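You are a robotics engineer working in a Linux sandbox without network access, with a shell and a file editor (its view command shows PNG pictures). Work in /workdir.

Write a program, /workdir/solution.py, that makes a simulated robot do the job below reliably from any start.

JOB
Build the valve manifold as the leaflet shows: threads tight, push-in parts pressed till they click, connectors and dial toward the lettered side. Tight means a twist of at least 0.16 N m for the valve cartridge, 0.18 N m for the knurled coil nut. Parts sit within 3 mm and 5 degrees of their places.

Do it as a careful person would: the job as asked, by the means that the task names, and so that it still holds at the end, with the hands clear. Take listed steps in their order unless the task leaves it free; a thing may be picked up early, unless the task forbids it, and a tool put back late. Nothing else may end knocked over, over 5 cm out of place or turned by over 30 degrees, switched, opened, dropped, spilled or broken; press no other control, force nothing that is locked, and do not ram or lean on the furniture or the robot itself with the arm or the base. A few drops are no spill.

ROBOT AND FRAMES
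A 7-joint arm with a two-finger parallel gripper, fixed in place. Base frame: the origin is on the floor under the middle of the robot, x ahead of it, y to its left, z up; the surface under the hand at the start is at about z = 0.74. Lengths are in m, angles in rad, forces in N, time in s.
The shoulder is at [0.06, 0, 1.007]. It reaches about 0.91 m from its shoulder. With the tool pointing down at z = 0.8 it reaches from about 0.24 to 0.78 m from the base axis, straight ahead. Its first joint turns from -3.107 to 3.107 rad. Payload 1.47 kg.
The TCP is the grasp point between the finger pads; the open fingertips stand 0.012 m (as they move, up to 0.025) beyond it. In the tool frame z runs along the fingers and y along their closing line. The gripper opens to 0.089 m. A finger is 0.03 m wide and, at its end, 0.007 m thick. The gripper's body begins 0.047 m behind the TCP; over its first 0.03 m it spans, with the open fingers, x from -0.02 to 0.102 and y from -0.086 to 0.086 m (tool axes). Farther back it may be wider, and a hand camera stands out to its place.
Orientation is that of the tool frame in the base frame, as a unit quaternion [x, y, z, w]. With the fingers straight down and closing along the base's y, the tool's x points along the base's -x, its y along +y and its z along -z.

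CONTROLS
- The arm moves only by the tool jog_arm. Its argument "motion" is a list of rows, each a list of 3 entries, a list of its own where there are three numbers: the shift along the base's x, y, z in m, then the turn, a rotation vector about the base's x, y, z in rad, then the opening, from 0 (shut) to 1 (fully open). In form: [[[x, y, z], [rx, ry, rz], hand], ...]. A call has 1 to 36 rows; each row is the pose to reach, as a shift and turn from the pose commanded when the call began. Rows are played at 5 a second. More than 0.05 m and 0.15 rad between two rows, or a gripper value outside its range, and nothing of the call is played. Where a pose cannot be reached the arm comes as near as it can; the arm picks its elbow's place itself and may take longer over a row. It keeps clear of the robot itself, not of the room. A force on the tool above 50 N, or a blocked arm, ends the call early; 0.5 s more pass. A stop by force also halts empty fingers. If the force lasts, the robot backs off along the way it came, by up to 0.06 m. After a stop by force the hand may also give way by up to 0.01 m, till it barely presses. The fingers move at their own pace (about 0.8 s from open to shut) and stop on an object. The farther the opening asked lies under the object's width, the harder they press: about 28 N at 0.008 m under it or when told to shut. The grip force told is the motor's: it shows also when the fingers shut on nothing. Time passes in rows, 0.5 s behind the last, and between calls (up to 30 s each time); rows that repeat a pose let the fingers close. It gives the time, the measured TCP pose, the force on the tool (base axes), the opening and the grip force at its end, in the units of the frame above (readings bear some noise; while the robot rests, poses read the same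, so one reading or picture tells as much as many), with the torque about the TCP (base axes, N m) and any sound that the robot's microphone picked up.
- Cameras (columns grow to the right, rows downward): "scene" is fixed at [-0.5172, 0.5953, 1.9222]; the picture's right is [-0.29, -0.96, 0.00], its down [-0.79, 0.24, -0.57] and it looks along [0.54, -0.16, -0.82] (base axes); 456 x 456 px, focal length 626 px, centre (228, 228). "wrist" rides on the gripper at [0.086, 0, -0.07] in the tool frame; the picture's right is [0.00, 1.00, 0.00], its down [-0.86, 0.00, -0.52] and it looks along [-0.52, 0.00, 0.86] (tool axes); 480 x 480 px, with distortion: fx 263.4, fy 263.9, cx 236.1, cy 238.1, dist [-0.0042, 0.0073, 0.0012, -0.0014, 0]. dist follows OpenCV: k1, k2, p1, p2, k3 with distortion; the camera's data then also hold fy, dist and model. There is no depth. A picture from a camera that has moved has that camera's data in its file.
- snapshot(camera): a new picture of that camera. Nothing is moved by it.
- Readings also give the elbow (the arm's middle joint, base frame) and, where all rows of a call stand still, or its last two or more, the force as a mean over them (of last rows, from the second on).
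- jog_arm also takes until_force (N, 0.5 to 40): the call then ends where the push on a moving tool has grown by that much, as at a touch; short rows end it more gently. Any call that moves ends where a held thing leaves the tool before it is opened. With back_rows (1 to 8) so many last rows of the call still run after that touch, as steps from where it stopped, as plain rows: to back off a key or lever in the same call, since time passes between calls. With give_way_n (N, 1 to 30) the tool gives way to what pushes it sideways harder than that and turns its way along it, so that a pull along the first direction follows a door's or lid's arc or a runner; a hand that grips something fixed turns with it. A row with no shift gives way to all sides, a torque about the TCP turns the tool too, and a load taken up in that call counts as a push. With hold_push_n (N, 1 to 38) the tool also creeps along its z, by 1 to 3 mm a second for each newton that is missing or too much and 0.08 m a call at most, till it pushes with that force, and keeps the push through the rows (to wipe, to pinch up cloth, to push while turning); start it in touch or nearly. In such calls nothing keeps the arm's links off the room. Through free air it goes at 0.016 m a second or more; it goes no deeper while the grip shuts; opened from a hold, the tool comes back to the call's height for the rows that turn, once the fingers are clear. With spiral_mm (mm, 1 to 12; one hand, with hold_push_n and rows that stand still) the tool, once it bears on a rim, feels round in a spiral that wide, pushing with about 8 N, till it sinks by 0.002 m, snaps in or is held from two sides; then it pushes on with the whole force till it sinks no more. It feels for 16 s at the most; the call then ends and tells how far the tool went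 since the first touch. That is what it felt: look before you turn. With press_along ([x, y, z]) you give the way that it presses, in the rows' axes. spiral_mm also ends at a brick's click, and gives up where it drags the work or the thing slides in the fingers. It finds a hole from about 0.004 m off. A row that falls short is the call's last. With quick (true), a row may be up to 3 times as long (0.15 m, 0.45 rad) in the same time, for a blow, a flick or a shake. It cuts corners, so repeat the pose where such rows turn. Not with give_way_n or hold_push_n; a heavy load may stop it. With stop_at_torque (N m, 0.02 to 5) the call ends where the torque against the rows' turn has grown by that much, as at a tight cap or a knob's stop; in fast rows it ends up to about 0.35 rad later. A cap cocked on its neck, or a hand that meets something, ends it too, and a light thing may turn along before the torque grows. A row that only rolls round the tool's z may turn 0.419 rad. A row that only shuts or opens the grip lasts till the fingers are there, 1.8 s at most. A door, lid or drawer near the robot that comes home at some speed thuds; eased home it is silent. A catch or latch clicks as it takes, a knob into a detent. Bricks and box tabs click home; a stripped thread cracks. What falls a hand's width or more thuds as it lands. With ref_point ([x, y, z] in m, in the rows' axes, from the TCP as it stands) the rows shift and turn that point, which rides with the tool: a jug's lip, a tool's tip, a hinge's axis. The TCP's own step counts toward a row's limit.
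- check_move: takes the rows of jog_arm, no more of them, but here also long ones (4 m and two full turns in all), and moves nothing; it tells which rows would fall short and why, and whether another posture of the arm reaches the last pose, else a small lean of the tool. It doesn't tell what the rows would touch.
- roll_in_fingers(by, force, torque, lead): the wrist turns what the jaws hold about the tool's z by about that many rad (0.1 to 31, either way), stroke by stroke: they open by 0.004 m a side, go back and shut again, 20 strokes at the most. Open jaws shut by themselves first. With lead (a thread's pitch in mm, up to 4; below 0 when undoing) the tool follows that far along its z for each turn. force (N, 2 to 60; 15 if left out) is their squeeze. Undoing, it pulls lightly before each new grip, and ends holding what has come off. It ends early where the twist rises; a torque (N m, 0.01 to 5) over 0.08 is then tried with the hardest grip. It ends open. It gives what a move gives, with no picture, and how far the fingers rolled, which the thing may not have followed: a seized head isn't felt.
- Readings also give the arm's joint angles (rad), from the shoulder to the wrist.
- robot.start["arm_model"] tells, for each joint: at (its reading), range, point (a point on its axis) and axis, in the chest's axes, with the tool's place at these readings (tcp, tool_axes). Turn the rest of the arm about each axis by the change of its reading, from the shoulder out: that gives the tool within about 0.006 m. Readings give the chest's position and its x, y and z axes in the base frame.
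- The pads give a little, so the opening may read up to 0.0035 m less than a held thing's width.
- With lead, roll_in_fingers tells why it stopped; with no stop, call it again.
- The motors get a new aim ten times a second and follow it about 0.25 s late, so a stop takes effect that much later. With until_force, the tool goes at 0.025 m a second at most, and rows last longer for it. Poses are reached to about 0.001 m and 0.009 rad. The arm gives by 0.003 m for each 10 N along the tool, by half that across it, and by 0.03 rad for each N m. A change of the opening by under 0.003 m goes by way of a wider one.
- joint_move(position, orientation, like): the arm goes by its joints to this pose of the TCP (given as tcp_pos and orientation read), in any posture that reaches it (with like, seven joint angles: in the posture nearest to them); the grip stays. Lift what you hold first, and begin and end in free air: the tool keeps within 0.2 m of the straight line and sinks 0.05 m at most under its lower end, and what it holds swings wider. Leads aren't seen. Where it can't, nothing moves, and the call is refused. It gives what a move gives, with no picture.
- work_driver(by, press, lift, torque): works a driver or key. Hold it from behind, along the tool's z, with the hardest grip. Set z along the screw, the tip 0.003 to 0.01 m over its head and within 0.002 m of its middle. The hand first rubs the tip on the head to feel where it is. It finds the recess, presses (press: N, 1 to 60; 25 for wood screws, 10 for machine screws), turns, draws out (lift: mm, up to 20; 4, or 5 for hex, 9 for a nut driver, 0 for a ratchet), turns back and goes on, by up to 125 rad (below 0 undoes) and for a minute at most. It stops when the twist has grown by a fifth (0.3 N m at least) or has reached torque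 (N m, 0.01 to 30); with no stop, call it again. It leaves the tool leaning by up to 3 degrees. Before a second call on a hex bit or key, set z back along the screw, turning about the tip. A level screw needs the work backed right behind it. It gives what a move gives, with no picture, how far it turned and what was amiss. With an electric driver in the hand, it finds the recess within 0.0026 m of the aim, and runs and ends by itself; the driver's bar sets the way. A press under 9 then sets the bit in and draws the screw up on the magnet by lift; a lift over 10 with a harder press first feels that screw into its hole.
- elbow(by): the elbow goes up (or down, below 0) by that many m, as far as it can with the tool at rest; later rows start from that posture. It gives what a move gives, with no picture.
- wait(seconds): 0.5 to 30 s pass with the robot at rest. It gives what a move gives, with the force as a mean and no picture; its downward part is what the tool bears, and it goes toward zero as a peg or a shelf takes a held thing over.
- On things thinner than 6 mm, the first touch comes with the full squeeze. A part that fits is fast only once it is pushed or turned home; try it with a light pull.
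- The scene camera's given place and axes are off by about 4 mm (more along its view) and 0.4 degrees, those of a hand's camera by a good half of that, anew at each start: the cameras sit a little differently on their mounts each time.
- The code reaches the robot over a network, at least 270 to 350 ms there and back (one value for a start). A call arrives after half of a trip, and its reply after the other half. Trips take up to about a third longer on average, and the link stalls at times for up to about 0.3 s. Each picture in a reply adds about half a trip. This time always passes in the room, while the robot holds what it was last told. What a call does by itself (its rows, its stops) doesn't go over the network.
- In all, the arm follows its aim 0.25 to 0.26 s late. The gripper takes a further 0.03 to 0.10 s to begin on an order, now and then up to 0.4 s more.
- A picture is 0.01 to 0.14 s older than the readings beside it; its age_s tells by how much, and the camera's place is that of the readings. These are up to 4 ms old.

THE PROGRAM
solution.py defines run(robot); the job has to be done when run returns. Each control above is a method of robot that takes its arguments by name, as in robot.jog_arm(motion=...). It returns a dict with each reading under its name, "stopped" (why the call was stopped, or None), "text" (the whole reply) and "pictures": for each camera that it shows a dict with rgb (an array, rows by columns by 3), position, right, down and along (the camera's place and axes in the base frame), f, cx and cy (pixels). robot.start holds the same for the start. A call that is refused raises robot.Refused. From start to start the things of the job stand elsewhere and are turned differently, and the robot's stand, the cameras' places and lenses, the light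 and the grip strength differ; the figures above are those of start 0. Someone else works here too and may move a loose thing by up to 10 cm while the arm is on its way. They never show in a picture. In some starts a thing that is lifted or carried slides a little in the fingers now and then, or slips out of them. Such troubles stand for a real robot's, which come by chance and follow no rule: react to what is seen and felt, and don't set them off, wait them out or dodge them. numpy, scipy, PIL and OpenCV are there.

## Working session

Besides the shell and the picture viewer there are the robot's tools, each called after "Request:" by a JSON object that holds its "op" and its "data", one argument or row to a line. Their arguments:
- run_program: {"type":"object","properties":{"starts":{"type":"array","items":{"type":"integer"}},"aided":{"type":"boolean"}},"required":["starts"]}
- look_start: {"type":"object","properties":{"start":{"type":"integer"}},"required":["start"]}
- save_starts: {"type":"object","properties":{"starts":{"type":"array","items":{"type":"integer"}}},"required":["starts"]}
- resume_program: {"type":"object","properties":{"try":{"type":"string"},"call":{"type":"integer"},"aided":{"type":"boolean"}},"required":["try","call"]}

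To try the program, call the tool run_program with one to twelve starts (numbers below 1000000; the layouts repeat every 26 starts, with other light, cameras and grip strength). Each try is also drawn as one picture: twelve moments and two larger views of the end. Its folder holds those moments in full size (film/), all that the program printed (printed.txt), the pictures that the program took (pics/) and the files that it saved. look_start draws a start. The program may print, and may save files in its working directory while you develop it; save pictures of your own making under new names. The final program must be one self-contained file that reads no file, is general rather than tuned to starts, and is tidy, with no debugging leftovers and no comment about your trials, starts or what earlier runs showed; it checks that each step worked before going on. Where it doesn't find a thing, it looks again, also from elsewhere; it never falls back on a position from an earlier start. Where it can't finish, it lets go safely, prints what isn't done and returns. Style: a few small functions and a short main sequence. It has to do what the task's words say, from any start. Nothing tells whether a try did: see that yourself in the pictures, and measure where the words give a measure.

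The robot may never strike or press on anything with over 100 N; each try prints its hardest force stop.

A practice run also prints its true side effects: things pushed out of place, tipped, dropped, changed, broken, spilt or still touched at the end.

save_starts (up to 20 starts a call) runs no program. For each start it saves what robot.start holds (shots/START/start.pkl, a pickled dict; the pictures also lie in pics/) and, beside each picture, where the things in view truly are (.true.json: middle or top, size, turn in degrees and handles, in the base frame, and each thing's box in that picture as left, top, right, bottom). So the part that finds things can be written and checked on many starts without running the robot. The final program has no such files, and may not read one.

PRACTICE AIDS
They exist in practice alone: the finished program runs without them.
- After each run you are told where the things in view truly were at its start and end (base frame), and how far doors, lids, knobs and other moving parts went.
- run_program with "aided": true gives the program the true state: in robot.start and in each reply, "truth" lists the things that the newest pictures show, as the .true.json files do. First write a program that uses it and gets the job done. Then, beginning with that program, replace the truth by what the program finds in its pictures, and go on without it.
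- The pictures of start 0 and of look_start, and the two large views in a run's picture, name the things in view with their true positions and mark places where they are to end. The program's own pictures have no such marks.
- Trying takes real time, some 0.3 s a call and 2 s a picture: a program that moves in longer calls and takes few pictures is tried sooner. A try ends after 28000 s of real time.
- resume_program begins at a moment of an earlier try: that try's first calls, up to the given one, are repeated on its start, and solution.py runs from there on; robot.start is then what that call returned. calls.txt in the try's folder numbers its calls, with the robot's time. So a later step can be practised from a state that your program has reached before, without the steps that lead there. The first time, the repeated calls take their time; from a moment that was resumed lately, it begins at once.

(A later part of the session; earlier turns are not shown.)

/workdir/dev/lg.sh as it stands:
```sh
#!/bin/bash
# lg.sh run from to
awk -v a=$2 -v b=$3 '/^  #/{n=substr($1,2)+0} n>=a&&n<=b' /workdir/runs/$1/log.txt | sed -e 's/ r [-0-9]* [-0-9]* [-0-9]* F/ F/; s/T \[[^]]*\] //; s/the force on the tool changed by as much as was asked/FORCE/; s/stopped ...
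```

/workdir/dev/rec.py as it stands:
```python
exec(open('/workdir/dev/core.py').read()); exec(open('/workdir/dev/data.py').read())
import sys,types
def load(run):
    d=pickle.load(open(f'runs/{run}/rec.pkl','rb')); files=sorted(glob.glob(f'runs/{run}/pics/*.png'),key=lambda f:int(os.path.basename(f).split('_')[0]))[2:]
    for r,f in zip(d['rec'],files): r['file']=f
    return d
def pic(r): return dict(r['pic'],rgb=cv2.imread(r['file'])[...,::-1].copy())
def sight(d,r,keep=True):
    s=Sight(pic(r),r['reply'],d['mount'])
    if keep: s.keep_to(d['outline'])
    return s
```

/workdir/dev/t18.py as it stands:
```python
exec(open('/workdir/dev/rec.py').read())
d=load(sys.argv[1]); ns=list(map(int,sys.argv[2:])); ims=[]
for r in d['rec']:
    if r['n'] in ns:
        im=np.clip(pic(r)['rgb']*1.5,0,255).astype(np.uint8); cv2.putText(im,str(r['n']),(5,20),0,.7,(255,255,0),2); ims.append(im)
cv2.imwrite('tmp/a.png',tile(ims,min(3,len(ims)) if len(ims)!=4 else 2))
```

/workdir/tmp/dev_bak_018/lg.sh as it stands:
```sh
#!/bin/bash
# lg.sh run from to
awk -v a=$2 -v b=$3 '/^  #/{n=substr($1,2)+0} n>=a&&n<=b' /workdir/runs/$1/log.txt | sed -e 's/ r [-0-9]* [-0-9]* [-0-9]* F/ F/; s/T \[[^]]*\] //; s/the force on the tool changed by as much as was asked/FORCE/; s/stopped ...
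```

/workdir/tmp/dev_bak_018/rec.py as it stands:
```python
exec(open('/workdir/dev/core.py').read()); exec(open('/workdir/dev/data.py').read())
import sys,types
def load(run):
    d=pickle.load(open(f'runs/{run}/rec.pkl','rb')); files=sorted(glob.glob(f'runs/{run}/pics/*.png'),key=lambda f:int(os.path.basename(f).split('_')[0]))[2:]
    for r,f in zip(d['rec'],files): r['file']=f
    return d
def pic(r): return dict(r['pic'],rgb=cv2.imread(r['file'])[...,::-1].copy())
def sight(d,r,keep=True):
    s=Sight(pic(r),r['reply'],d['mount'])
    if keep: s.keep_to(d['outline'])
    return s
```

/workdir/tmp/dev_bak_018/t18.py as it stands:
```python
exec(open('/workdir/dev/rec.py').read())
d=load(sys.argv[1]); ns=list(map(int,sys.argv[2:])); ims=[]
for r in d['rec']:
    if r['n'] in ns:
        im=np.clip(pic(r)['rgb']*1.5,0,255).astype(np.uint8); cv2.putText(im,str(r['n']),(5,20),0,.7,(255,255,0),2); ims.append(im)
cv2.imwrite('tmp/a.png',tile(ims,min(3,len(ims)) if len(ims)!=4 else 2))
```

```bash
cd /workdir; dev/lg.sh 019_start115 258 400 185 | grep -v "sweep\|look_over\|inspect" 
```

```text
  #259  634.5 travel [0.1269, 0.4682, 0.9304] e -0.2 1.4 0.4 F [0.1, 1.0, -0.3] w 0.0342 0.0  
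  #260  637.5 bend<go<swing<travel [0.3583, 0.3295, 0.9325] e 0.5 -0.1 0.5 F [0.1, 0.5, -0.4] w 0.0342 0.1  
  #262  641.4 bend<go<swing<travel [0.1282, 0.4671, 0.93] e -0.1 0.2 0.0 F [-0.1, -0.3, -0.5] w 0.0342 0.1  
  #263  642.9 travel [0.1295, 0.4664, 0.8618] e 1.2 -0.5 0.3 F [-0.6, -0.6, -0.1] w 0.0342 0.0  
  #265  644.8 travel [0.1282, 0.4667, 0.931] e -0.1 -0.2 1.0 F [-0.3, -0.8, -0.5] w 0.0342 0.1  
  #266  650.6 bend<go<swing<travel [0.1285, 0.467, 0.9305] e 0.2 0.1 0.5 F [0.4, 0.0, -0.3] w 0.0342 0.0  
  #267  652.0 travel [0.1287, 0.4648, 0.8603] e 0.4 -2.1 -1.2 F [-0.7, -1.0, -0.2] w 0.0342 0.2  
INSPECT cartridge(0.1283 0.4669 0.751 yaw 18 tilt 99) 2 ->
  #269  655.5 travel [0.1295, 0.4672, 0.9282] e 1.2 0.3 -1.8 F [1.1, -0.1, -0.5] w 0.0342 0.1  
  #270  661.4 bend<go<swing<travel [0.1226, 0.3449, 0.9305] e 0.2 0.4 0.5 F [0.0, 0.3, -1.1] w 0.0342 0.0  
  #271  662.8 travel [0.1213, 0.3433, 0.8617] e -1.1 -1.2 0.2 F [0.3, -0.1, 0.0] w 0.0342 0.0  
  #273  664.8 travel [0.1221, 0.3436, 0.9292] e -0.3 -0.9 -0.8 F [-0.6, 0.0, -0.8] w 0.0342 0.0  
  #274  670.6 bend<go<swing<travel [0.1227, 0.3443, 0.93] e 0.3 -0.2 0.0 F [0.2, 0.4, -0.8] w 0.0342 0.0  
  #275  672.1 travel [0.1214, 0.3439, 0.8598] e -1.0 -0.6 -1.7 F [-0.7, 0.2, -0.5] w 0.0342 0.0  
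INSPECT cartridge(0.1224 0.3445 0.751 yaw 171 tilt 99) 2 -> cartridge(0.1226 0.3435 0.751 yaw 171 tilt 99) true [0.123, 0.343, 0.751] yaw -9.0 tilt 99 err -0.4 0.5
DRAG cartridge(0.1226 0.3435 0.751 yaw 171 tilt 99)
  #277  676.0 travel [0.1218, 0.3448, 0.93] e -0.6 0.3 0.0 F [0.4, 0.2, 0.6] w 0.0342 0.0  
  #278  679.9 bend<go<swing<travel [0.1242, 0.3601, 0.93] e -0.2 0.3 0.0 F [0.1, -0.6, -0.3] w 0.0342 0.1  
  #279  681.5 travel [0.1246, 0.3604, 0.8404] e 0.2 0.6 -1.1 F [-1.0, -0.6, -0.2] w 0.0342 0.1  
  #280  683.0 grip<drag [0.1246, 0.3604, 0.8405] e 0.2 0.6 -1.0 F [0.03, -0.1, 0.01] w 0.0 19.9  
  #281  686.2 feel_to<drag [0.1248, 0.3591, 0.7917] e 0.4 -0.7 4.2 F [0.1, -0.6, 1.0] w 0.0 20.8 row 11: FORCE 
  #282  689.3 drag [0.1353, 0.3968, 0.7903] e 0.0 0.0 0.0 F [-1.5, -0.3, 0.6] w 0.0 19.7  
  #283  690.7 go<rise<drag [0.1353, 0.397, 0.8402] e 0.0 0.2 -0.1 F [0.3, -1.0, 0.5] w 0.0 19.7  
  #284  692.1 travel [0.1337, 0.3972, 0.9301] e -1.6 0.4 -0.1 F [0.0, 0.3, -0.3] w 0.0 19.9  
  #285  694.4 bend<go<swing<travel [0.012, 0.5964, 1.0215] e 0.4 0.3 -0.5 F [0.4, -1.1, 0.2] w 0.0 20.3  
  #287  696.7 travel [0.1135, 0.5769, 1.0214] e 0.3 -2.2 -0.6 F [0.1, 0.4, -0.2] w 0.0 20.3  
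  #289  699.5 bend<go<swing<travel [0.2325, 0.5023, 1.0222] e -1.0 0.1 0.2 F [0.6, 0.0, 0.2] w 0.0 20.2  
  #291  701.7 bend<go<swing<travel [0.349, 0.3854, 1.0226] e -1.1 -0.1 0.6 F [-0.3, -0.4, -0.1] w 0.0 19.9  
  #293  704.2 bend<go<swing<travel [0.4662, 0.2687, 1.0216] e -0.5 -0.1 -0.4 F [-0.5, -0.4, 0.0] w 0.0 20.3  
  #295  706.9 bend<go<swing<travel [0.5829, 0.1523, 1.0216] e -0.4 0.2 -0.4 F [-1.2, 0.6, 0.6] w 0.0 19.7  
  #297  709.8 bend<go<swing<travel [0.6398, 0.0329, 1.021] e -0.3 0.9 -1.0 F [-0.6, 0.1, -0.1] w 0.0 20.1  
SEARCH coil(0.5913 0.1457 0.760 yaw -64 tilt 0) coil(0.3618 0.2158 0.760 yaw 97 tilt 0) gauge(0.1779 0.3363 0.773 yaw 178 tilt 0) connector(0.5260 0.4591 0.757 yaw 59 tilt 0) connector(
FIT cartridge 5
  #299  742.8 bend<go<swing<travel [0.4288, 0.3225, 0.9885] e 0.9 -0.8 0.2 F [-0.3, -0.2, 0.0] w 0.0 20.0  
  #300  745.3 bend<go<swing<travel [0.1298, 0.3733, 0.9298] e -0.4 0.2 -0.2 F [0.0, -0.4, -0.2] w 0.0 19.9  
  #301  746.8 travel [0.132, 0.3737, 0.863] e 1.8 0.6 1.5 F [0.1, 0.2, 0.0] w 0.0 19.2  
  #303  748.8 travel [0.1295, 0.3729, 0.9307] e -0.7 -0.2 0.7 F [0.1, -0.4, -0.6] w 0.0 20.1  
  #304  754.7 bend<go<swing<travel [0.1308, 0.3733, 0.9307] e 0.6 0.2 0.7 F [-0.9, 0.0, -0.3] w 0.0 19.7  
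  #305  756.1 travel [0.1311, 0.3714, 0.8631] e 0.9 -1.7 1.6 F [0.1, 0.4, -0.5] w 0.0 19.4  
INSPECT cartridge(0.1302 0.3731 0.751 yaw 171 tilt 99) 2 -> cartridge(0.1300 0.3730 0.751 yaw 171 tilt 99) true [0.13, 0.373, 0.751] yaw -9.0 tilt 99 err 0.0 0.0
PICK cartridge(0.1300 0.3730 0.751 yaw 171 tilt 99) width 0.03 play 0.006 lean 0.00 to cartridge(0.4600 0.0800 0.751 yaw 152 tilt 99)
  #307  763.6 grip<pick<make_ready [0.131, 0.3714, 0.8633] e 0.8 -1.7 1.8 F [-0.27, 0.11, -0.08] w 0.0454 0.0  
  #308  764.9 travel [0.1294, 0.3717, 0.9293] e -0.8 -1.4 -0.7 F [-0.3, -1.0, -0.2] w 0.0454 0.1  
  #309  768.8 bend<go<swing<travel [0.1332, 0.3901, 0.9306] e 0.4 -0.5 0.6 F [0.0, -0.8, 0.0] w 0.0454 0.3  
  #310  770.4 travel [0.1325, 0.3904, 0.8343] e -0.3 -0.2 1.8 F [-0.3, 0.1, 0.0] w 0.0454 0.1  
  #311 picture look<pick<make_ready<fetch
  #312  774.8 feel_to<pick<make_ready [0.132, 0.3911, 0.7727] e -0.9 0.1 0.2 F [0.2, -0.5, -0.2] w 0.0454 0.0  
  #313  776.2 grip<pick<make_ready [0.132, 0.3911, 0.773] e -0.9 0.1 0.5 F [0.18, -0.1, 0.0] w 0.0301 26.5  
  #314  777.9 feel_to<pick<make_ready [0.133, 0.3914, 0.7886] e 0.1 0.4 1.1 F [-0.7, -0.4, -0.6] w 0.0301 27.0  
PUT cartridge(0.4600 0.0800 0.751 yaw 152 tilt 99)
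  #315  779.5 travel [0.1323, 0.3904, 0.929] e -0.6 -0.6 -1.0 F [0.1, 1.0, -1.3] w 0.0301 27.0  
  #316  781.2 bend<go<swing<travel [0.3425, 0.2953, 0.9303] e 1.0 -0.1 0.3 F [-0.4, -0.3, -1.6] w 0.0301 27.0  
  #317  783.0 bend<go<swing<travel [0.4686, 0.0955, 0.9298] e 0.3 -0.2 -0.2 F [0.6, 0.3, -1.1] w 0.0301 27.1  
  #318  784.6 travel [0.467, 0.0958, 0.8329] e -1.3 0.1 -0.1 F [0.1, -0.1, -1.9] w 0.0301 26.9  
  #319  788.4 feel_to<put_down<make_ready [0.4684, 0.0955, 0.7733] e 0.1 -0.2 1.3 F [0.4, 0.2, -0.4] w 0.0301 27.1 row 13: FORCE 
  #320  789.7 grip<put_down<make_ready [0.4686, 0.0955, 0.7734] e 0.2 0.0 0.1 F [-0.11, 0.17, -0.37] w 0.0448 0.1  
  #321  791.1 go<rise<put_down [0.4683, 0.0942, 0.8325] e -0.1 -1.3 -0.8 F [-0.3, -0.7, -0.5] w 0.0448 0.0  
  #322  792.6 travel [0.4683, 0.0948, 0.9314] e -0.1 -0.7 1.2 F [0.4, -0.3, 0.3] w 0.0448 0.0  
  #323  797.3 bend<go<swing<travel [0.46, 0.0802, 0.93] e -0.0 0.2 0.0 F [0.4, -0.6, -0.2] w 0.0448 0.0  
  #324  798.8 travel [0.4592, 0.0804, 0.8615] e -0.8 0.4 0.0 F [-0.3, 0.2, 0.4] w 0.0448 0.1  
  #326  800.8 travel [0.4601, 0.0803, 0.9291] e 0.1 0.3 -0.9 F [-0.9, -0.9, 0.3] w 0.0448 0.2  
  #327  803.6 bend<go<swing<travel [0.4601, 0.0803, 0.9304] e 0.1 0.3 0.4 F [-0.5, -0.2, 0.3] w 0.0448 0.0  
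  #328  805.1 travel [0.4596, 0.0804, 0.8628] e -0.4 0.4 1.3 F [0.3, -0.3, 0.4] w 0.0448 0.0  
INSPECT cartridge(0.4600 0.0800 0.751 yaw 152 tilt 99) 2 -> cartridge(0.4601 0.0793 0.751 yaw 153 tilt 99) true [0.46, 0.079, 0.751] yaw -27.0 tilt 99 err 0.1 0.3
PICK cartridge(0.4601 0.0793 0.751 yaw 153 tilt 99) width 0.03 play 0.006 lean 1.05 to cartridge(0.4400 0.1600 0.778 yaw -67 tilt 0)
  #330  808.3 grip<pick<make_ready [0.4596, 0.0804, 0.8629] e -0.4 0.4 1.4 F [-0.22, 0.07, 0.34] w 0.0448 0.1  
  #331  809.5 travel [0.459, 0.0802, 0.9294] e -1.0 0.2 -0.6 F [1.1, -0.2, -1.0] w 0.0448 0.1  
  #332  812.2 bend<go<swing<travel [0.4285, 0.098, 0.9512] e -0.1 0.4 0.4 F [0.2, -0.1, -0.1] w 0.0448 0.1  
  #333  814.9 bend<go<swing<travel [0.4617, 0.0816, 0.9651] e 0.3 -0.3 0.4 F [-0.6, -0.9, -0.2] w 0.0448 0.1  
  #334  816.8 travel [0.4626, 0.0805, 0.8264] e 1.2 -1.4 -1.1 F [-0.1, 0.0, -0.2] w 0.0448 0.0  
  #335 picture look<pick<make_ready<fetch
  #336  821.1 feel_to<pick<make_ready [0.4616, 0.0818, 0.7669] e 0.1 -0.3 -0.6 F [-0.3, 0.1, 0.1] w 0.0448 0.3  
  #337  822.5 grip<pick<make_ready [0.4614, 0.0819, 0.7671] e -0.1 -0.2 -0.4 F [0.02, 0.15, 0.15] w 0.0302 26.8  
  #338  824.2 feel_to<pick<make_ready [0.4609, 0.082, 0.7825] e -0.6 -0.1 -0.0 F [0.3, 0.5, 0.3] w 0.0302 27.0  
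PUT cartridge(0.4400 0.1600 0.778 yaw -67 tilt 0)
  #339  826.3 travel [0.4602, 0.0814, 0.9661] e -1.3 -0.7 1.4 F [-0.6, 0.6, -0.6] w 0.0 21.5 row 5: the held thing left the tool 
TROUBLE the part slipped in the fingers
  #340  828.8 bend<go<swing<travel [0.4085, 0.3086, 0.9929] e -0.6 -0.5 -0.0 F [0.5, -0.5, -0.1] w 0.0 21.6  
  #341  830.6 bend<go<swing<travel [0.2519, 0.4891, 1.0033] e -0.2 -0.8 -0.0 F [-0.7, 0.4, 0.2] w 0.0 22.1  
  #342  832.3 bend<go<swing<travel [0.0116, 0.5955, 1.0218] e 0.0 -0.6 -0.2 F [-0.6, 0.0, -0.5] w 0.0 22.0  
  #344  835.5 travel [0.1104, 0.5798, 1.0214] e -2.8 0.7 -0.6 F [0.0, 0.7, -0.3] w 0.0 22.0  
  #346  837.5 bend<go<swing<travel [0.2333, 0.5019, 1.0223] e -0.2 -0.3 0.3 F [-0.5, -0.2, 0.0] w 0.0 21.9  
  #348  840.5 bend<go<swing<travel [0.3495, 0.3866, 1.0218] e -0.6 1.1 -0.2 F [-0.3, 0.8, 0.5] w 0.0 22.3  
  #350  842.8 bend<go<swing<travel [0.4664, 0.2695, 1.0216] e -0.3 0.7 -0.4 F [1.1, -1.0, -0.5] w 0.0 21.8  
  #352  845.3 bend<go<swing<travel [0.5829, 0.1525, 1.0219] e -0.4 0.4 -0.1 F [-0.2, 0.2, 0.5] w 0.0 21.3  
  #354  847.3 bend<go<swing<travel [0.6394, 0.0328, 1.0213] e -0.7 0.8 -0.7 F [-0.6, -1.0, 0.3] w 0.0 21.2  
SEARCH coil(0.5912 0.1458 0.760 yaw -64 tilt 0) coil(0.3622 0.2155 0.760 yaw 97 tilt 0) gauge(0.1775 0.3355 0.773 yaw 176 tilt 0) connector(0.5261 0.4591 0.757 yaw 60 tilt 0) cartridge(
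FIT cartridge 5
  #356  881.4 bend<go<swing<travel [0.4555, 0.0683, 0.9297] e -0.0 0.3 -0.3 F [-0.3, 0.1, -0.1] w 0.0 22.6  
  #357  882.8 travel [0.4559, 0.0662, 0.8612] e 0.4 -1.8 -0.3 F [-0.2, 0.1, -0.3] w 0.0 22.0  
  #359  884.8 travel [0.455, 0.0661, 0.9307] e -0.5 -1.9 0.7 F [-1.0, 0.5, 0.2] w 0.0 21.7  
  #360  887.6 bend<go<swing<travel [0.4556, 0.0684, 0.9302] e 0.1 0.4 0.2 F [-0.5, -0.5, 1.3] w 0.0 21.7  
  #361  889.1 travel [0.4555, 0.0667, 0.8603] e -0.0 -1.3 -1.2 F [-0.3, 1.0, -0.1] w 0.0 21.9  
INSPECT cartridge(0.4555 0.0680 0.751 yaw 139 tilt 99) 2 -> cartridge(0.4556 0.0690 0.751 yaw 138 tilt 99) true [0.456, 0.069, 0.751] yaw -42.0 tilt 99 err -0.4 0.0
PICK cartridge(0.4556 0.0690 0.751 yaw 138 tilt 99) width 0.014 play 0.006 lean 0.00 to cartridge(0.4600 0.0800 0.751 yaw 29 tilt 99)
  #363  895.7 grip<pick<make_ready [0.4554, 0.0667, 0.8603] e -0.1 -1.3 -1.2 F [0.23, -0.11, 0.23] w 0.0289 0.1  
  #364  896.9 travel [0.4554, 0.0675, 0.9279] e -0.1 -0.5 -2.1 F [-0.2, -0.4, -0.3] w 0.0289 0.1  
  #365  899.6 bend<go<swing<travel [0.4472, 0.0595, 0.9303] e -0.0 -0.3 0.3 F [-0.4, 0.4, 0.1] w 0.0289 0.0  
  #366  901.3 travel [0.4461, 0.0579, 0.8274] e -1.1 -1.9 -0.5 F [-0.3, 0.0, 0.2] w 0.0289 0.0  
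  #367 picture look<pick<make_ready<fetch
  #368  905.4 feel_to<pick<make_ready [0.4471, 0.0593, 0.7681] e -0.1 -0.5 0.2 F [0.3, 0.1, 0.1] w 0.0289 0.0  
  #369  906.8 grip<pick<make_ready [0.4468, 0.059, 0.7674] e -0.4 -0.8 -0.5 F [-0.06, -0.09, 0.29] w 0.0142 27.3  
  #370  908.4 feel_to<pick<make_ready [0.4471, 0.0596, 0.7836] e -0.1 -0.2 0.7 F [0.3, 0.1, -1.6] w 0.0142 26.9  
PUT cartridge(0.4600 0.0800 0.751 yaw 29 tilt 99)
  #371  910.2 travel [0.4477, 0.0613, 0.9298] e 0.5 1.5 -0.2 F [0.0, 0.4, -0.4] w 0.0142 26.7  
  #372  913.5 bend<go<swing<travel [0.4529, 0.0916, 0.9297] e -0.6 -0.1 -0.3 F [-0.7, -0.5, -1.4] w 0.0142 26.7  
  #373  915.1 travel [0.4515, 0.0921, 0.8275] e -2.0 0.4 0.1 F [0.3, -0.1, -0.8] w 0.0142 27.1  
  #374  918.9 feel_to<put_down<make_ready [0.4528, 0.0916, 0.7674] e -0.7 -0.1 1.0 F [-0.5, 0.2, 0.1] w 0.0142 27.0 row 13: FORCE 
  #375  920.1 grip<put_down<make_ready [0.4528, 0.0916, 0.7674] e 0.0 0.0 0.0 F [-0.2, 0.02, -0.37] w 0.0289 0.0  
  #376  921.6 go<rise<put_down [0.453, 0.0906, 0.829] e 0.2 -1.0 1.6 F [0.0, 0.1, 0.9] w 0.0289 0.1  
  #377  923.1 travel [0.4525, 0.0906, 0.9315] e -0.3 -1.0 1.4 F [0.2, 0.4, -0.9] w 0.0289 0.1  
  #378  925.4 bend<go<swing<travel [0.4603, 0.0799, 0.93] e 0.3 -0.1 0.0 F [-0.2, -0.6, 0.0] w 0.0289 0.0  
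  #379  926.8 travel [0.4595, 0.0792, 0.8633] e -0.5 -0.8 1.8 F [0.8, -0.2, 0.9] w 0.0289 0.2  
  #381  928.8 travel [0.4606, 0.0818, 0.9292] e 0.6 1.8 -0.8 F [0.1, -0.6, -1.3] w 0.0289 0.0  
  #382  931.7 bend<go<swing<travel [0.4602, 0.0797, 0.9295] e 0.2 -0.3 -0.5 F [-0.1, 0.2, -0.1] w 0.0289 0.2  
  #383  933.1 travel [0.461, 0.08, 0.8615] e 1.0 -0.0 0.0 F [0.4, 0.7, 0.6] w 0.0289 0.1  
INSPECT cartridge(0.4600 0.0800 0.751 yaw 29 tilt 99) 2 -> cartridge(0.4592 0.0791 0.751 yaw 29 tilt 99) true [0.459, 0.08, 0.751] yaw -151.0 tilt 99 err 0.2 -0.9
PICK cartridge(0.4592 0.0791 0.751 yaw 29 tilt 99) width 0.03 play 0.006 lean -0.60 to cartridge(0.6000 0.2600 0.778 yaw 116 tilt 0)
  #385  937.7 grip<pick<make_ready [0.4608, 0.0799, 0.8612] e 0.8 -0.1 -0.3 F [-0.12, 0.27, 0.29] w 0.045 0.1  
  #386  939.0 travel [0.4603, 0.0798, 0.9291] e 0.3 -0.2 -0.9 F [0.3, 0.1, 0.0] w 0.045 0.0  
  #387  942.3 bend<go<swing<travel [0.4631, 0.0738, 0.9528] e 0.6 0.6 0.2 F [0.4, 1.1, 0.3] w 0.045 0.1  
  #388  944.1 travel [0.4617, 0.0727, 0.8321] e -0.8 -0.5 1.2 F [-0.1, -0.4, 0.2] w 0.045 0.0  
  #389 picture look<pick<make_ready<fetch
  #390  948.5 feel_to<pick<make_ready [0.4624, 0.0728, 0.7708] e 0.0 0.1 -0.1 F [-0.5, -0.4, -0.8] w 0.045 0.0  
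  #391  949.7 grip<pick<make_ready [0.4622, 0.0728, 0.7709] e -0.2 0.1 -0.0 F [-0.07, -0.18, 0.29] w 0.0299 26.9  
  #392  951.3 feel_to<pick<make_ready [0.4621, 0.0723, 0.7862] e -0.3 -0.4 0.3 F [-0.6, 0.2, -1.2] w 0.0299 26.6  
PUT cartridge(0.6000 0.2600 0.778 yaw 116 tilt 0)
  #393  953.9 travel [0.4633, 0.0719, 0.9517] e 0.9 -0.8 -0.9 F [0.9, 0.4, -1.8] w 0.0299 27.3  
  #394  955.7 bend<go<swing<travel [0.5008, 0.1932, 0.9454] e 0.2 -1.0 -0.6 F [-0.1, 0.8, -1.1] w 0.0296 26.5  
  #395  958.1 bend<go<swing<travel [0.5442, 0.2619, 0.9559] e 0.3 0.1 -0.5 F [-0.6, 0.0, -0.9] w 0.0296 26.4  
TROUBLE it found no way there; nothing moved
PUT cartridge(0.4592 0.0791 0.751 yaw 29 tilt 99)
  #396  960.2 bend<go<swing<travel [0.4924, 0.2003, 0.9457] e -0.1 -0.4 0.7 F [0.1, 0.0, -1.2] w 0.0296 26.6  
  #397  961.7 bend<go<swing<travel [0.4626, 0.073, 0.9528] e 0.2 -0.4 0.2 F [-0.5, -0.6, -1.1] w 0.0296 26.8  
  #398  963.6 travel [0.4632, 0.072, 0.8299] e 0.8 -1.4 -1.0 F [-0.1, 0.1, -0.8] w 0.0296 27.5  
  #399  967.1 feel_to<put_down<recover [0.4625, 0.0736, 0.7763] e 0.1 0.2 6.4 F [-0.2, 0.1, -2.1] w 0.0296 26.4 row 13: FORCE 
  #400  968.4 grip<put_down<recover [0.4628, 0.0736, 0.7765] e 0.3 0.0 0.2 F [0.15, -0.02, -0.15] w 0.0447 0.1  
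```

View /workdir/runs/019_start115/film.png

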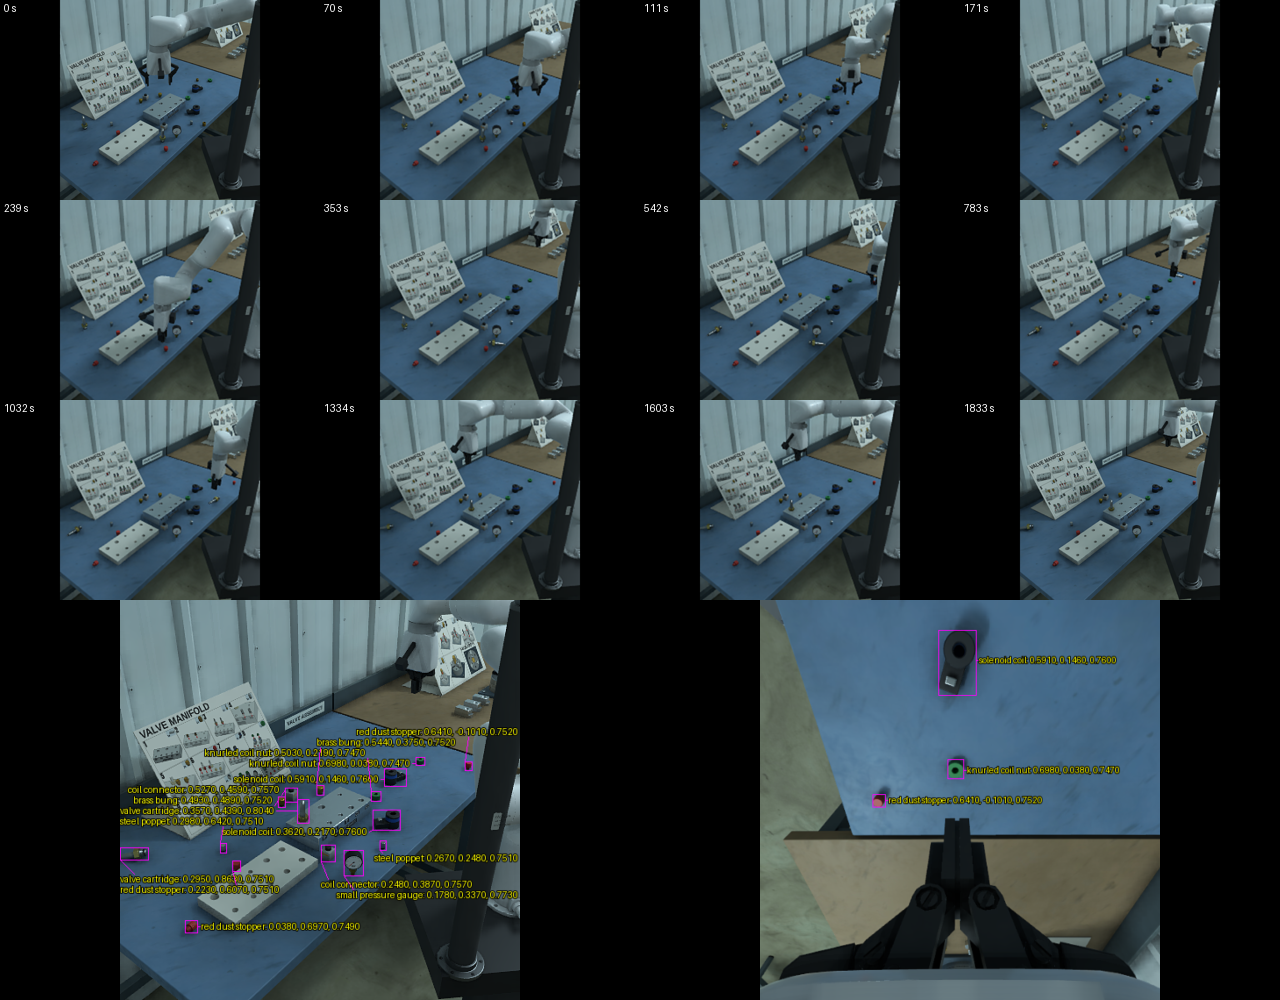

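```bash
cd /workdir; dev/lg.sh 019_start115 401 575 175 | grep -v "sweep\|look_over\|inspect\|bend<go<swing<travel.* w 0.0[0-9]* 0\.\| travel .* w 0.0[0-9]* 0\.\|bend<go<swing<travel.* w 0.0[0]* \| travel .* w 0.0[0]* " 
```

```text
  #401  970.0 go<rise<put_down [0.462, 0.0725, 0.8368] e -0.5 -1.1 0.5 F [-0.9, -0.1, 0.0] w 0.0447 0.0  
SEARCH coil(0.5914 0.1451 0.760 yaw -61 tilt 0) coil(0.3614 0.2155 0.760 yaw 97 tilt 0) gauge(0.1772 0.3359 0.773 yaw 174 tilt 0) cartridge(0.4563 0.0780 0.751 yaw 26 tilt 99)
FIT cartridge 5
INSPECT cartridge(0.4563 0.0780 0.751 yaw 26 tilt 99) 2 -> cartridge(0.4569 0.0782 0.751 yaw 28 tilt 99) true [0.457, 0.079, 0.751] yaw -153.0 tilt 99 err -0.1 -0.8
PICK cartridge(0.4569 0.0782 0.751 yaw 28 tilt 99) width 0.03 play 0.006 lean -0.60 to cartridge(0.5400 0.0800 0.778 yaw 99 tilt 0)
  #425 1041.3 grip<pick<make_ready [0.4574, 0.077, 0.8619] e 1.1 -1.0 0.4 F [0.28, 0.2, -0.02] w 0.0447 0.0  
  #429 picture look<pick<make_ready<fetch
  #430 1052.0 feel_to<pick<make_ready [0.4603, 0.0729, 0.7707] e 0.3 0.5 -0.2 F [1.4, 0.8, -0.9] w 0.0447 0.1  
  #431 1053.5 grip<pick<make_ready [0.4603, 0.0728, 0.7709] e 0.3 0.4 -0.0 F [0.11, -0.01, 0.19] w 0.0298 27.1  
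  #432 1055.1 feel_to<pick<make_ready [0.4597, 0.0721, 0.7851] e -0.3 -0.3 -0.8 F [0.1, 0.0, -0.9] w 0.0298 26.8  
PUT cartridge(0.5400 0.0800 0.778 yaw 99 tilt 0)
  #433 1056.9 travel [0.4596, 0.0727, 0.9513] e -0.4 0.3 -1.3 F [0.1, -0.9, -0.9] w 0.0298 26.8  
  #434 1058.5 bend<go<swing<travel [0.4796, 0.1424, 0.9446] e -0.2 -0.6 -0.8 F [0.4, -0.5, -1.3] w 0.0298 27.1  
  #435 1060.2 bend<go<swing<travel [0.511, 0.1505, 0.9558] e -0.1 -0.4 -0.4 F [-0.3, -0.9, -1.4] w 0.0298 26.8  
  #436 1062.2 bend<go<swing<travel [0.5219, 0.0763, 0.9659] e -0.2 -0.7 -0.2 F [0.3, 0.3, -1.8] w 0.0298 27.2  
  #437 1064.0 travel [0.5222, 0.075, 0.8276] e 0.1 -2.0 -0.9 F [1.1, 0.3, -0.2] w 0.0298 27.2  
  #438 1067.4 feel_to<put_down<make_ready [0.5222, 0.0773, 0.7679] e 0.1 0.3 0.4 F [0.1, 0.8, -1.1] w 0.0298 26.8  
  #439 1068.7 grip<put_down<make_ready [0.5221, 0.0772, 0.7682] e 0.0 0.2 0.7 F [-0.14, 0.03, -0.12] w 0.0448 0.1  
  #440 1070.3 go<rise<put_down [0.5217, 0.0758, 0.8279] e -0.4 -1.2 0.4 F [0.0, -0.9, 0.0] w 0.0448 0.1  
INSPECT cartridge(0.5400 0.0800 0.778 yaw 99 tilt 0) 2 -> cartridge(0.5392 0.0802 0.778 yaw 163 tilt 0) true [0.54, 0.08, 0.778] yaw 100.0 tilt 0 err -0.8 0.2
PICK cartridge(0.5392 0.0802 0.778 yaw 163 tilt 0) width 0.014 play 0.006 lean 0.00 to cartridge(0.3565 0.4385 0.804 yaw -150 tilt 0)
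  #451 1089.2 grip<pick<fetch [0.5394, 0.0804, 0.8887] e -0.6 0.4 0.7 F [0.02, 0.09, -0.22] w 0.0287 0.0  
  #455 picture look<pick<fetch<fit
  #456 1097.8 feel_to<pick<fetch [0.5387, 0.0802, 0.7967] e -0.4 0.4 -0.3 F [-0.8, 0.5, 0.1] w 0.0287 0.2  
  #457 1099.2 grip<pick<fetch [0.5388, 0.0802, 0.797] e -0.3 0.4 0.0 F [-0.07, 0.04, 0.22] w 0.0141 27.2  
  #458 1100.9 feel_to<pick<fetch [0.5389, 0.0799, 0.8117] e -0.2 0.1 -0.3 F [0.0, 0.4, -1.8] w 0.0141 27.1  
  #459 1102.3 travel [0.5385, 0.0789, 0.9304] e -0.6 -0.9 0.4 F [-0.8, 1.1, -1.6] w 0.0141 26.6  
  #460 1104.9 bend<go<swing<travel [0.3581, 0.3291, 0.9318] e 0.3 -0.5 -0.2 F [-0.5, 0.8, -0.8] w 0.0141 27.2  
BLOCK moved -0.1 -0.1 -0.03 block(0.3917 0.3635 0.761 yaw -45 tilt 0) 
  #462 1107.3 travel [0.3573, 0.4388, 0.9306] e 1.0 0.4 0.6 F [0.5, 0.2, -0.4] w 0.0141 27.1  
  #463 1109.5 travel [0.3559, 0.4377, 0.8805] e -0.4 -0.7 1.5 F [0.8, 0.8, -2.0] w 0.0141 26.6  
  #464 picture fit
  #465 1112.5 feel_to<feel_in<fit [0.3558, 0.4378, 0.8435] e -0.5 -0.6 0.5 F [0.1, 0.3, -0.2] w 0.0141 26.9  
  #466 1114.5 feel_to<feel_in<fit [0.3564, 0.4382, 0.8275] e -0.5 -0.8 4.5 F [-0.1, 0.7, -1.0] w 0.0141 27.0 row 5: FORCE 
  #467 1133.4 roll<screw_home<fit [0.3572, 0.4391, 0.8263] e 0.0 0.0 0.0 F [-0.23, 0.06, -0.07] w 0.022 0.1  {'fingers rolled': 6.004, 'strokes': 3}
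  #468 1134.7 grip<screw_home<fit [0.3572, 0.4391, 0.8263] e 0.0 0.0 0.0 F [0.15, 0.19, -0.19] w 0.0419 0.1  
  #469 1135.9 go<screw_home<fit [0.3564, 0.4379, 0.8128] e -0.0 -0.6 -0.5 F [-0.1, 0.0, -0.4] w 0.0419 0.1  
  #470 1202.2 roll<screw_home<fit [0.3573, 0.4391, 0.8095] e 0.0 0.0 0.0 F [0.12, 0.03, -0.01] w 0.0448 0.0 the twist at the wrist rose to the torque asked for {'fingers rolle
  #471 1203.9 go<rise<standing_proud [0.3576, 0.439, 0.8865] e 0.3 -0.1 0.2 F [0.7, 0.6, -0.3] w 0.0448 0.1  
  #472 1205.5 grip<standing_proud<screw_home [0.3571, 0.4386, 0.8875] e -0.2 -0.5 1.2 F [0.21, -0.11, -0.08] w 0.0 22.4  
  #473 1208.2 feel_to<standing_proud<screw_home [0.3568, 0.4379, 0.8667] e 0.4 -0.6 5.6 F [0.5, 0.3, 0.1] w 0.0 22.3 row 9: FORCE 
  #474 1209.4 go<rise<standing_proud [0.3562, 0.4389, 0.887] e -0.6 1.0 0.3 F [0.5, 0.5, -1.5] w 0.0 21.6  
PROUD 0.4
DONE cartridge 5 cpu 6.8
FIT cartridge 6
INSPECT cartridge(0.2790 0.8002 0.751 yaw -120 tilt 99) 2 -> cartridge(0.2611 0.8159 0.751 yaw 37 tilt 99) true [0.261, 0.817, 0.751] yaw -158.0 tilt 99 err 0.1 -1.1
INSPECT cartridge(0.2611 0.8159 0.751 yaw 37 tilt 99) 2 -> cartridge(0.2609 0.8159 0.751 yaw 37 tilt 99) true [0.261, 0.817, 0.751] yaw -158.0 tilt 99 err -0.1 -1.1
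PICK cartridge(0.2609 0.8159 0.751 yaw 37 tilt 99) width 0.076 play 0.006 lean 0.97 to cartridge(0.4600 0.0800 0.751 yaw -42 tilt 99)
  #498 1260.3 grip<pick<make_ready [0.2472, 0.7647, 0.847] e -1.3 0.0 -1.0 F [-0.15, -0.01, 0.14] w 0.0889 0.0  
  #505 picture look<pick<make_ready<fetch
  #506 1277.5 feel_to<pick<make_ready [0.256, 0.8114, 0.7629] e 0.6 -0.3 -0.4 F [-0.3, 0.0, 1.1] w 0.0889 0.0  
  #507 1279.4 grip<pick<make_ready [0.255, 0.8115, 0.7638] e -0.4 -0.2 0.5 F [0.06, 0.01, -0.09] w 0.077 27.6  
  #508 1281.0 feel_to<pick<make_ready [0.2553, 0.8114, 0.7786] e -0.1 -0.3 0.3 F [-0.7, -0.3, -1.6] w 0.077 27.0  
PUT cartridge(0.4600 0.0800 0.751 yaw -42 tilt 99)
  #509 1282.5 travel [0.2557, 0.8065, 0.8214] e 0.3 -5.2 -141.6 F [0.0, 0.4, -4.4] w 0.0148 2.4 row 4: the held thing left the tool 
TROUBLE the part slipped in the fingers
PUT cartridge(0.2609 0.8159 0.751 yaw 37 tilt 99)
SEARCH coil(0.5913 0.1456 0.760 yaw -64 tilt 0) coil(0.3616 0.2157 0.760 yaw 96 tilt 0) gauge(0.1770 0.3353 0.773 yaw 176 tilt 0) connector(0.5261 0.4592 0.757 yaw 59 tilt 0) 
FIT cartridge 6
SEARCH coil(0.5912 0.1454 0.760 yaw -63 tilt 0) coil(0.3617 0.2158 0.760 yaw 95 tilt 0) gauge(0.1769 0.3362 0.773 yaw 175 tilt 0) connector(0.5257 0.4591 0.757 yaw 60 tilt 0) 
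SEARCH coil(0.3620 0.2164 0.760 yaw 96 tilt 0) coil(0.5915 0.1455 0.760 yaw -60 tilt 0) gauge(0.1766 0.3361 0.773 yaw 178 tilt 0) nut(0.5027 0.2188 0.747 yaw 102 tilt 0) conne
SEARCH coil(0.5914 0.1448 0.760 yaw -64 tilt 0) coil(0.3614 0.2160 0.760 yaw 95 tilt 0) connector(0.2480 0.3869 0.757 yaw 138 tilt 0) connector(0.5264 0.4593 0.757 yaw 58 tilt
TROUBLE no cartridge is found
```

```bash
cd /workdir; dev/lg.sh 019_start115 498 516 260; grep -h "#470 " runs/019_start115/log.txt; dev/lg.sh 018_start115 176 215 200 | grep -v "sweep\|look_over\|inspect" | tail -32;  python dev/t18.py 019_start115 505 389 335 464
```

```text
  #498 1260.3 grip<pick<make_ready [0.2472, 0.7647, 0.847] e -1.3 0.0 -1.0 F [-0.15, -0.01, 0.14] w 0.0889 0.0  
  #499 1262.0 travel [0.2471, 0.7641, 0.9487] e -1.4 -0.6 -0.5 F [-0.9, -0.2, -0.7] w 0.0889 0.3  
  #500 1264.0 travel [0.2027, 0.5821, 0.9487] e -0.9 -0.5 -0.5 F [-0.3, -0.1, 0.4] w 0.0889 0.1  
  #501 1266.2 bend<go<swing<travel [0.191, 0.5677, 0.9512] e -0.0 -0.0 -0.4 F [0.1, 0.6, 0.4] w 0.0889 0.0  
  #502 1268.5 bend<go<swing<travel [0.2007, 0.5833, 0.9617] e 0.2 -0.0 -1.3 F [-0.6, -0.5, 0.2] w 0.0889 0.1  
  #503 1271.3 travel [0.2551, 0.8118, 0.9646] e -0.5 -0.0 1.6 F [0.1, 0.0, 0.3] w 0.0889 0.0  
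  #504 1273.2 travel [0.2515, 0.8121, 0.8237] e -4.1 0.3 0.4 F [0.1, 0.4, -0.6] w 0.0889 0.1  
  #505 picture look<pick<make_ready<fetch
  #506 1277.5 feel_to<pick<make_ready [0.256, 0.8114, 0.7629] e 0.6 -0.3 -0.4 F [-0.3, 0.0, 1.1] w 0.0889 0.0  
  #507 1279.4 grip<pick<make_ready [0.255, 0.8115, 0.7638] e -0.4 -0.2 0.5 F [0.06, 0.01, -0.09] w 0.077 27.6  
  #508 1281.0 feel_to<pick<make_ready [0.2553, 0.8114, 0.7786] e -0.1 -0.3 0.3 F [-0.7, -0.3, -1.6] w 0.077 27.0  
PUT cartridge(0.4600 0.0800 0.751 yaw -42 tilt 99)
  #509 1282.5 travel [0.2557, 0.8065, 0.8214] e 0.3 -5.2 -141.6 F [0.0, 0.4, -4.4] w 0.0148 2.4 row 4: the held thing left the tool 
TROUBLE the part slipped in the fingers
PUT cartridge(0.2609 0.8159 0.751 yaw 37 tilt 99)
  #510 1284.3 travel [0.2556, 0.8125, 0.9869] e -0.1 6.0 24.3 F [0.3, 1.1, -0.1] w 0.0 22.5  
  #511 1286.5 travel [0.2007, 0.5893, 0.9873] e -0.8 6.2 24.7 F [-0.3, 0.2, 0.0] w 0.0 21.6  
  #512 1289.0 bend<go<swing<travel [0.1697, 0.6032, 1.0093] e -0.1 -0.0 -0.4 F [1.1, 0.2, -0.7] w 0.0 22.4  
  #513 1291.5 bend<go<swing<travel [0.011, 0.5965, 1.0225] e -0.6 0.2 0.5 F [-0.4, -0.4, -0.2] w 0.0 21.7  
  #514 picture look<look_over<sweep<search
  #515 1293.9 travel [0.1134, 0.5788, 1.0213] e 0.2 -0.4 -0.7 F [0.3, -0.1, 0.2] w 0.0 21.3  
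  #516 picture look<look_over<sweep<search
  #470 1202.2 roll<screw_home<fit [0.3573, 0.4391, 0.8095] e 0.0 0.0 0.0 r 0 0 0 F [0.12, 0.03, -0.01] T [-0.02, 0.02, 0.0] w 0.0448 0.0 the twist at the wrist rose to the torque asked for {'fingers rolled': 13.142, 'strokes': 7}
  #177  399.6 travel [0.2745, 0.722, 0.9484] e 0.2 2.4 -0.8 F [-0.3, -0.3, -0.3] w 0.0001 15.8  
  #178  401.2 travel [0.2311, 0.5759, 0.9501] e -0.2 0.9 0.9 F [0.1, -0.8, 0.3] w 0.0001 16.1  
  #180  405.9 travel [0.2744, 0.7194, 0.9493] e 0.1 -0.2 0.1 F [0.6, -0.2, -0.3] w 0.0001 15.5  
  #181  407.4 travel [0.2754, 0.7204, 0.8745] e 1.1 0.8 -0.0 F [0.2, 0.4, 0.3] w 0.0001 16.1  
INSPECT cartridge(0.2894 0.7701 0.778 yaw 82 tilt 0) 2 -> cartridge(0.2897 0.7704 0.778 yaw 87 tilt 0) true [0.29, 0.77, 0.778] yaw -96.0 tilt 0 err -0.3 0.4
PICK cartridge(0.2897 0.7704 0.778 yaw 87 tilt 0) width 0.026 play 0.006 lean 0.60 to cartridge(0.5400 0.0000 0.778 yaw 60 tilt 0)
  #183  413.6 grip<pick<fetch [0.2755, 0.7204, 0.8746] e 1.2 0.8 0.1 F [0.11, -0.14, -0.03] w 0.0409 0.1  
  #184  414.9 travel [0.2748, 0.7205, 0.9478] e 0.5 0.9 -1.4 F [0.1, 0.5, -0.9] w 0.0409 0.1  
  #185  416.3 travel [0.2894, 0.7638, 0.9516] e 0.2 1.5 -1.0 F [0.5, -0.4, 0.2] w 0.0409 0.0  
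  #186  417.9 travel [0.2879, 0.763, 0.8358] e -1.3 0.7 1.0 F [-0.3, 0.0, 0.8] w 0.0409 0.1  
  #187 picture look<pick<fetch<fit
  #188  422.4 feel_to<pick<fetch [0.2894, 0.763, 0.7747] e 0.4 0.7 -0.1 F [0.8, 0.1, 0.2] w 0.0409 0.1  
  #189  423.8 grip<pick<fetch [0.2895, 0.7631, 0.7758] e 0.5 0.8 1.0 F [-0.18, -0.03, -0.05] w 0.026 27.5  
  #190  425.5 feel_to<pick<fetch [0.2887, 0.7619, 0.791] e -0.3 -0.4 1.2 F [0.4, 0.3, -0.2] w 0.026 27.0  
PUT cartridge(0.5400 0.0000 0.778 yaw 60 tilt 0)
  #191  427.6 travel [0.2876, 0.7611, 0.9564] e -1.4 -1.2 3.8 F [0.0, -0.7, -0.7] w 0.0 18.1 row 5: the held thing left the tool 
TROUBLE the part slipped in the fingers
  #192  429.6 travel [0.2336, 0.5744, 0.955] e 1.7 -0.4 -1.4 F [0.4, 0.0, 0.2] w 0.0 18.4  
  #196  436.1 travel [0.1123, 0.5783, 1.0214] e -0.9 -0.8 -0.6 F [0.5, 0.3, 0.1] w 0.0 18.1  
SEARCH coil(0.5911 0.1458 0.760 yaw -63 tilt 0) coil(0.3615 0.2155 0.760 yaw 96 tilt 0) cartridge(0.3048 0.6992 0.751 yaw -161 tilt 99) cartridge(0.1284 0.4668 0.751 yaw 20 tilt 99) gauge(0.1775 0.336
FIT cartridge 5
  #210  485.0 travel [0.1283, 0.4669, 0.8627] e -0.1 0.1 1.2 F [0.6, -0.2, 0.0] w 0.0 18.5  
  #212  487.1 travel [0.128, 0.4658, 0.9311] e -0.4 -1.0 1.1 F [-0.4, 0.9, 0.2] w 0.0 18.3  
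  #214  494.3 travel [0.1286, 0.4668, 0.8607] e 0.2 -0.0 -0.8 F [0.1, -0.4, 0.5] w 0.0 18.5  
INSPECT cartridge(0.1284 0.4668 0.751 yaw 20 tilt 99) 2 -> cartridge(0.1280 0.4669 0.751 yaw 18 tilt 99) true [0.128, 0.468, 0.751] yaw -146.0 tilt 99 err 0.0 -1.1
PICK stopper(0.0909 0.3964 0.751 yaw 62 tilt 0) width 0.0188 play 0.006 lean 0.00 to stopper(0.6400 -0.1000 0.751 yaw -70 tilt 0)
```

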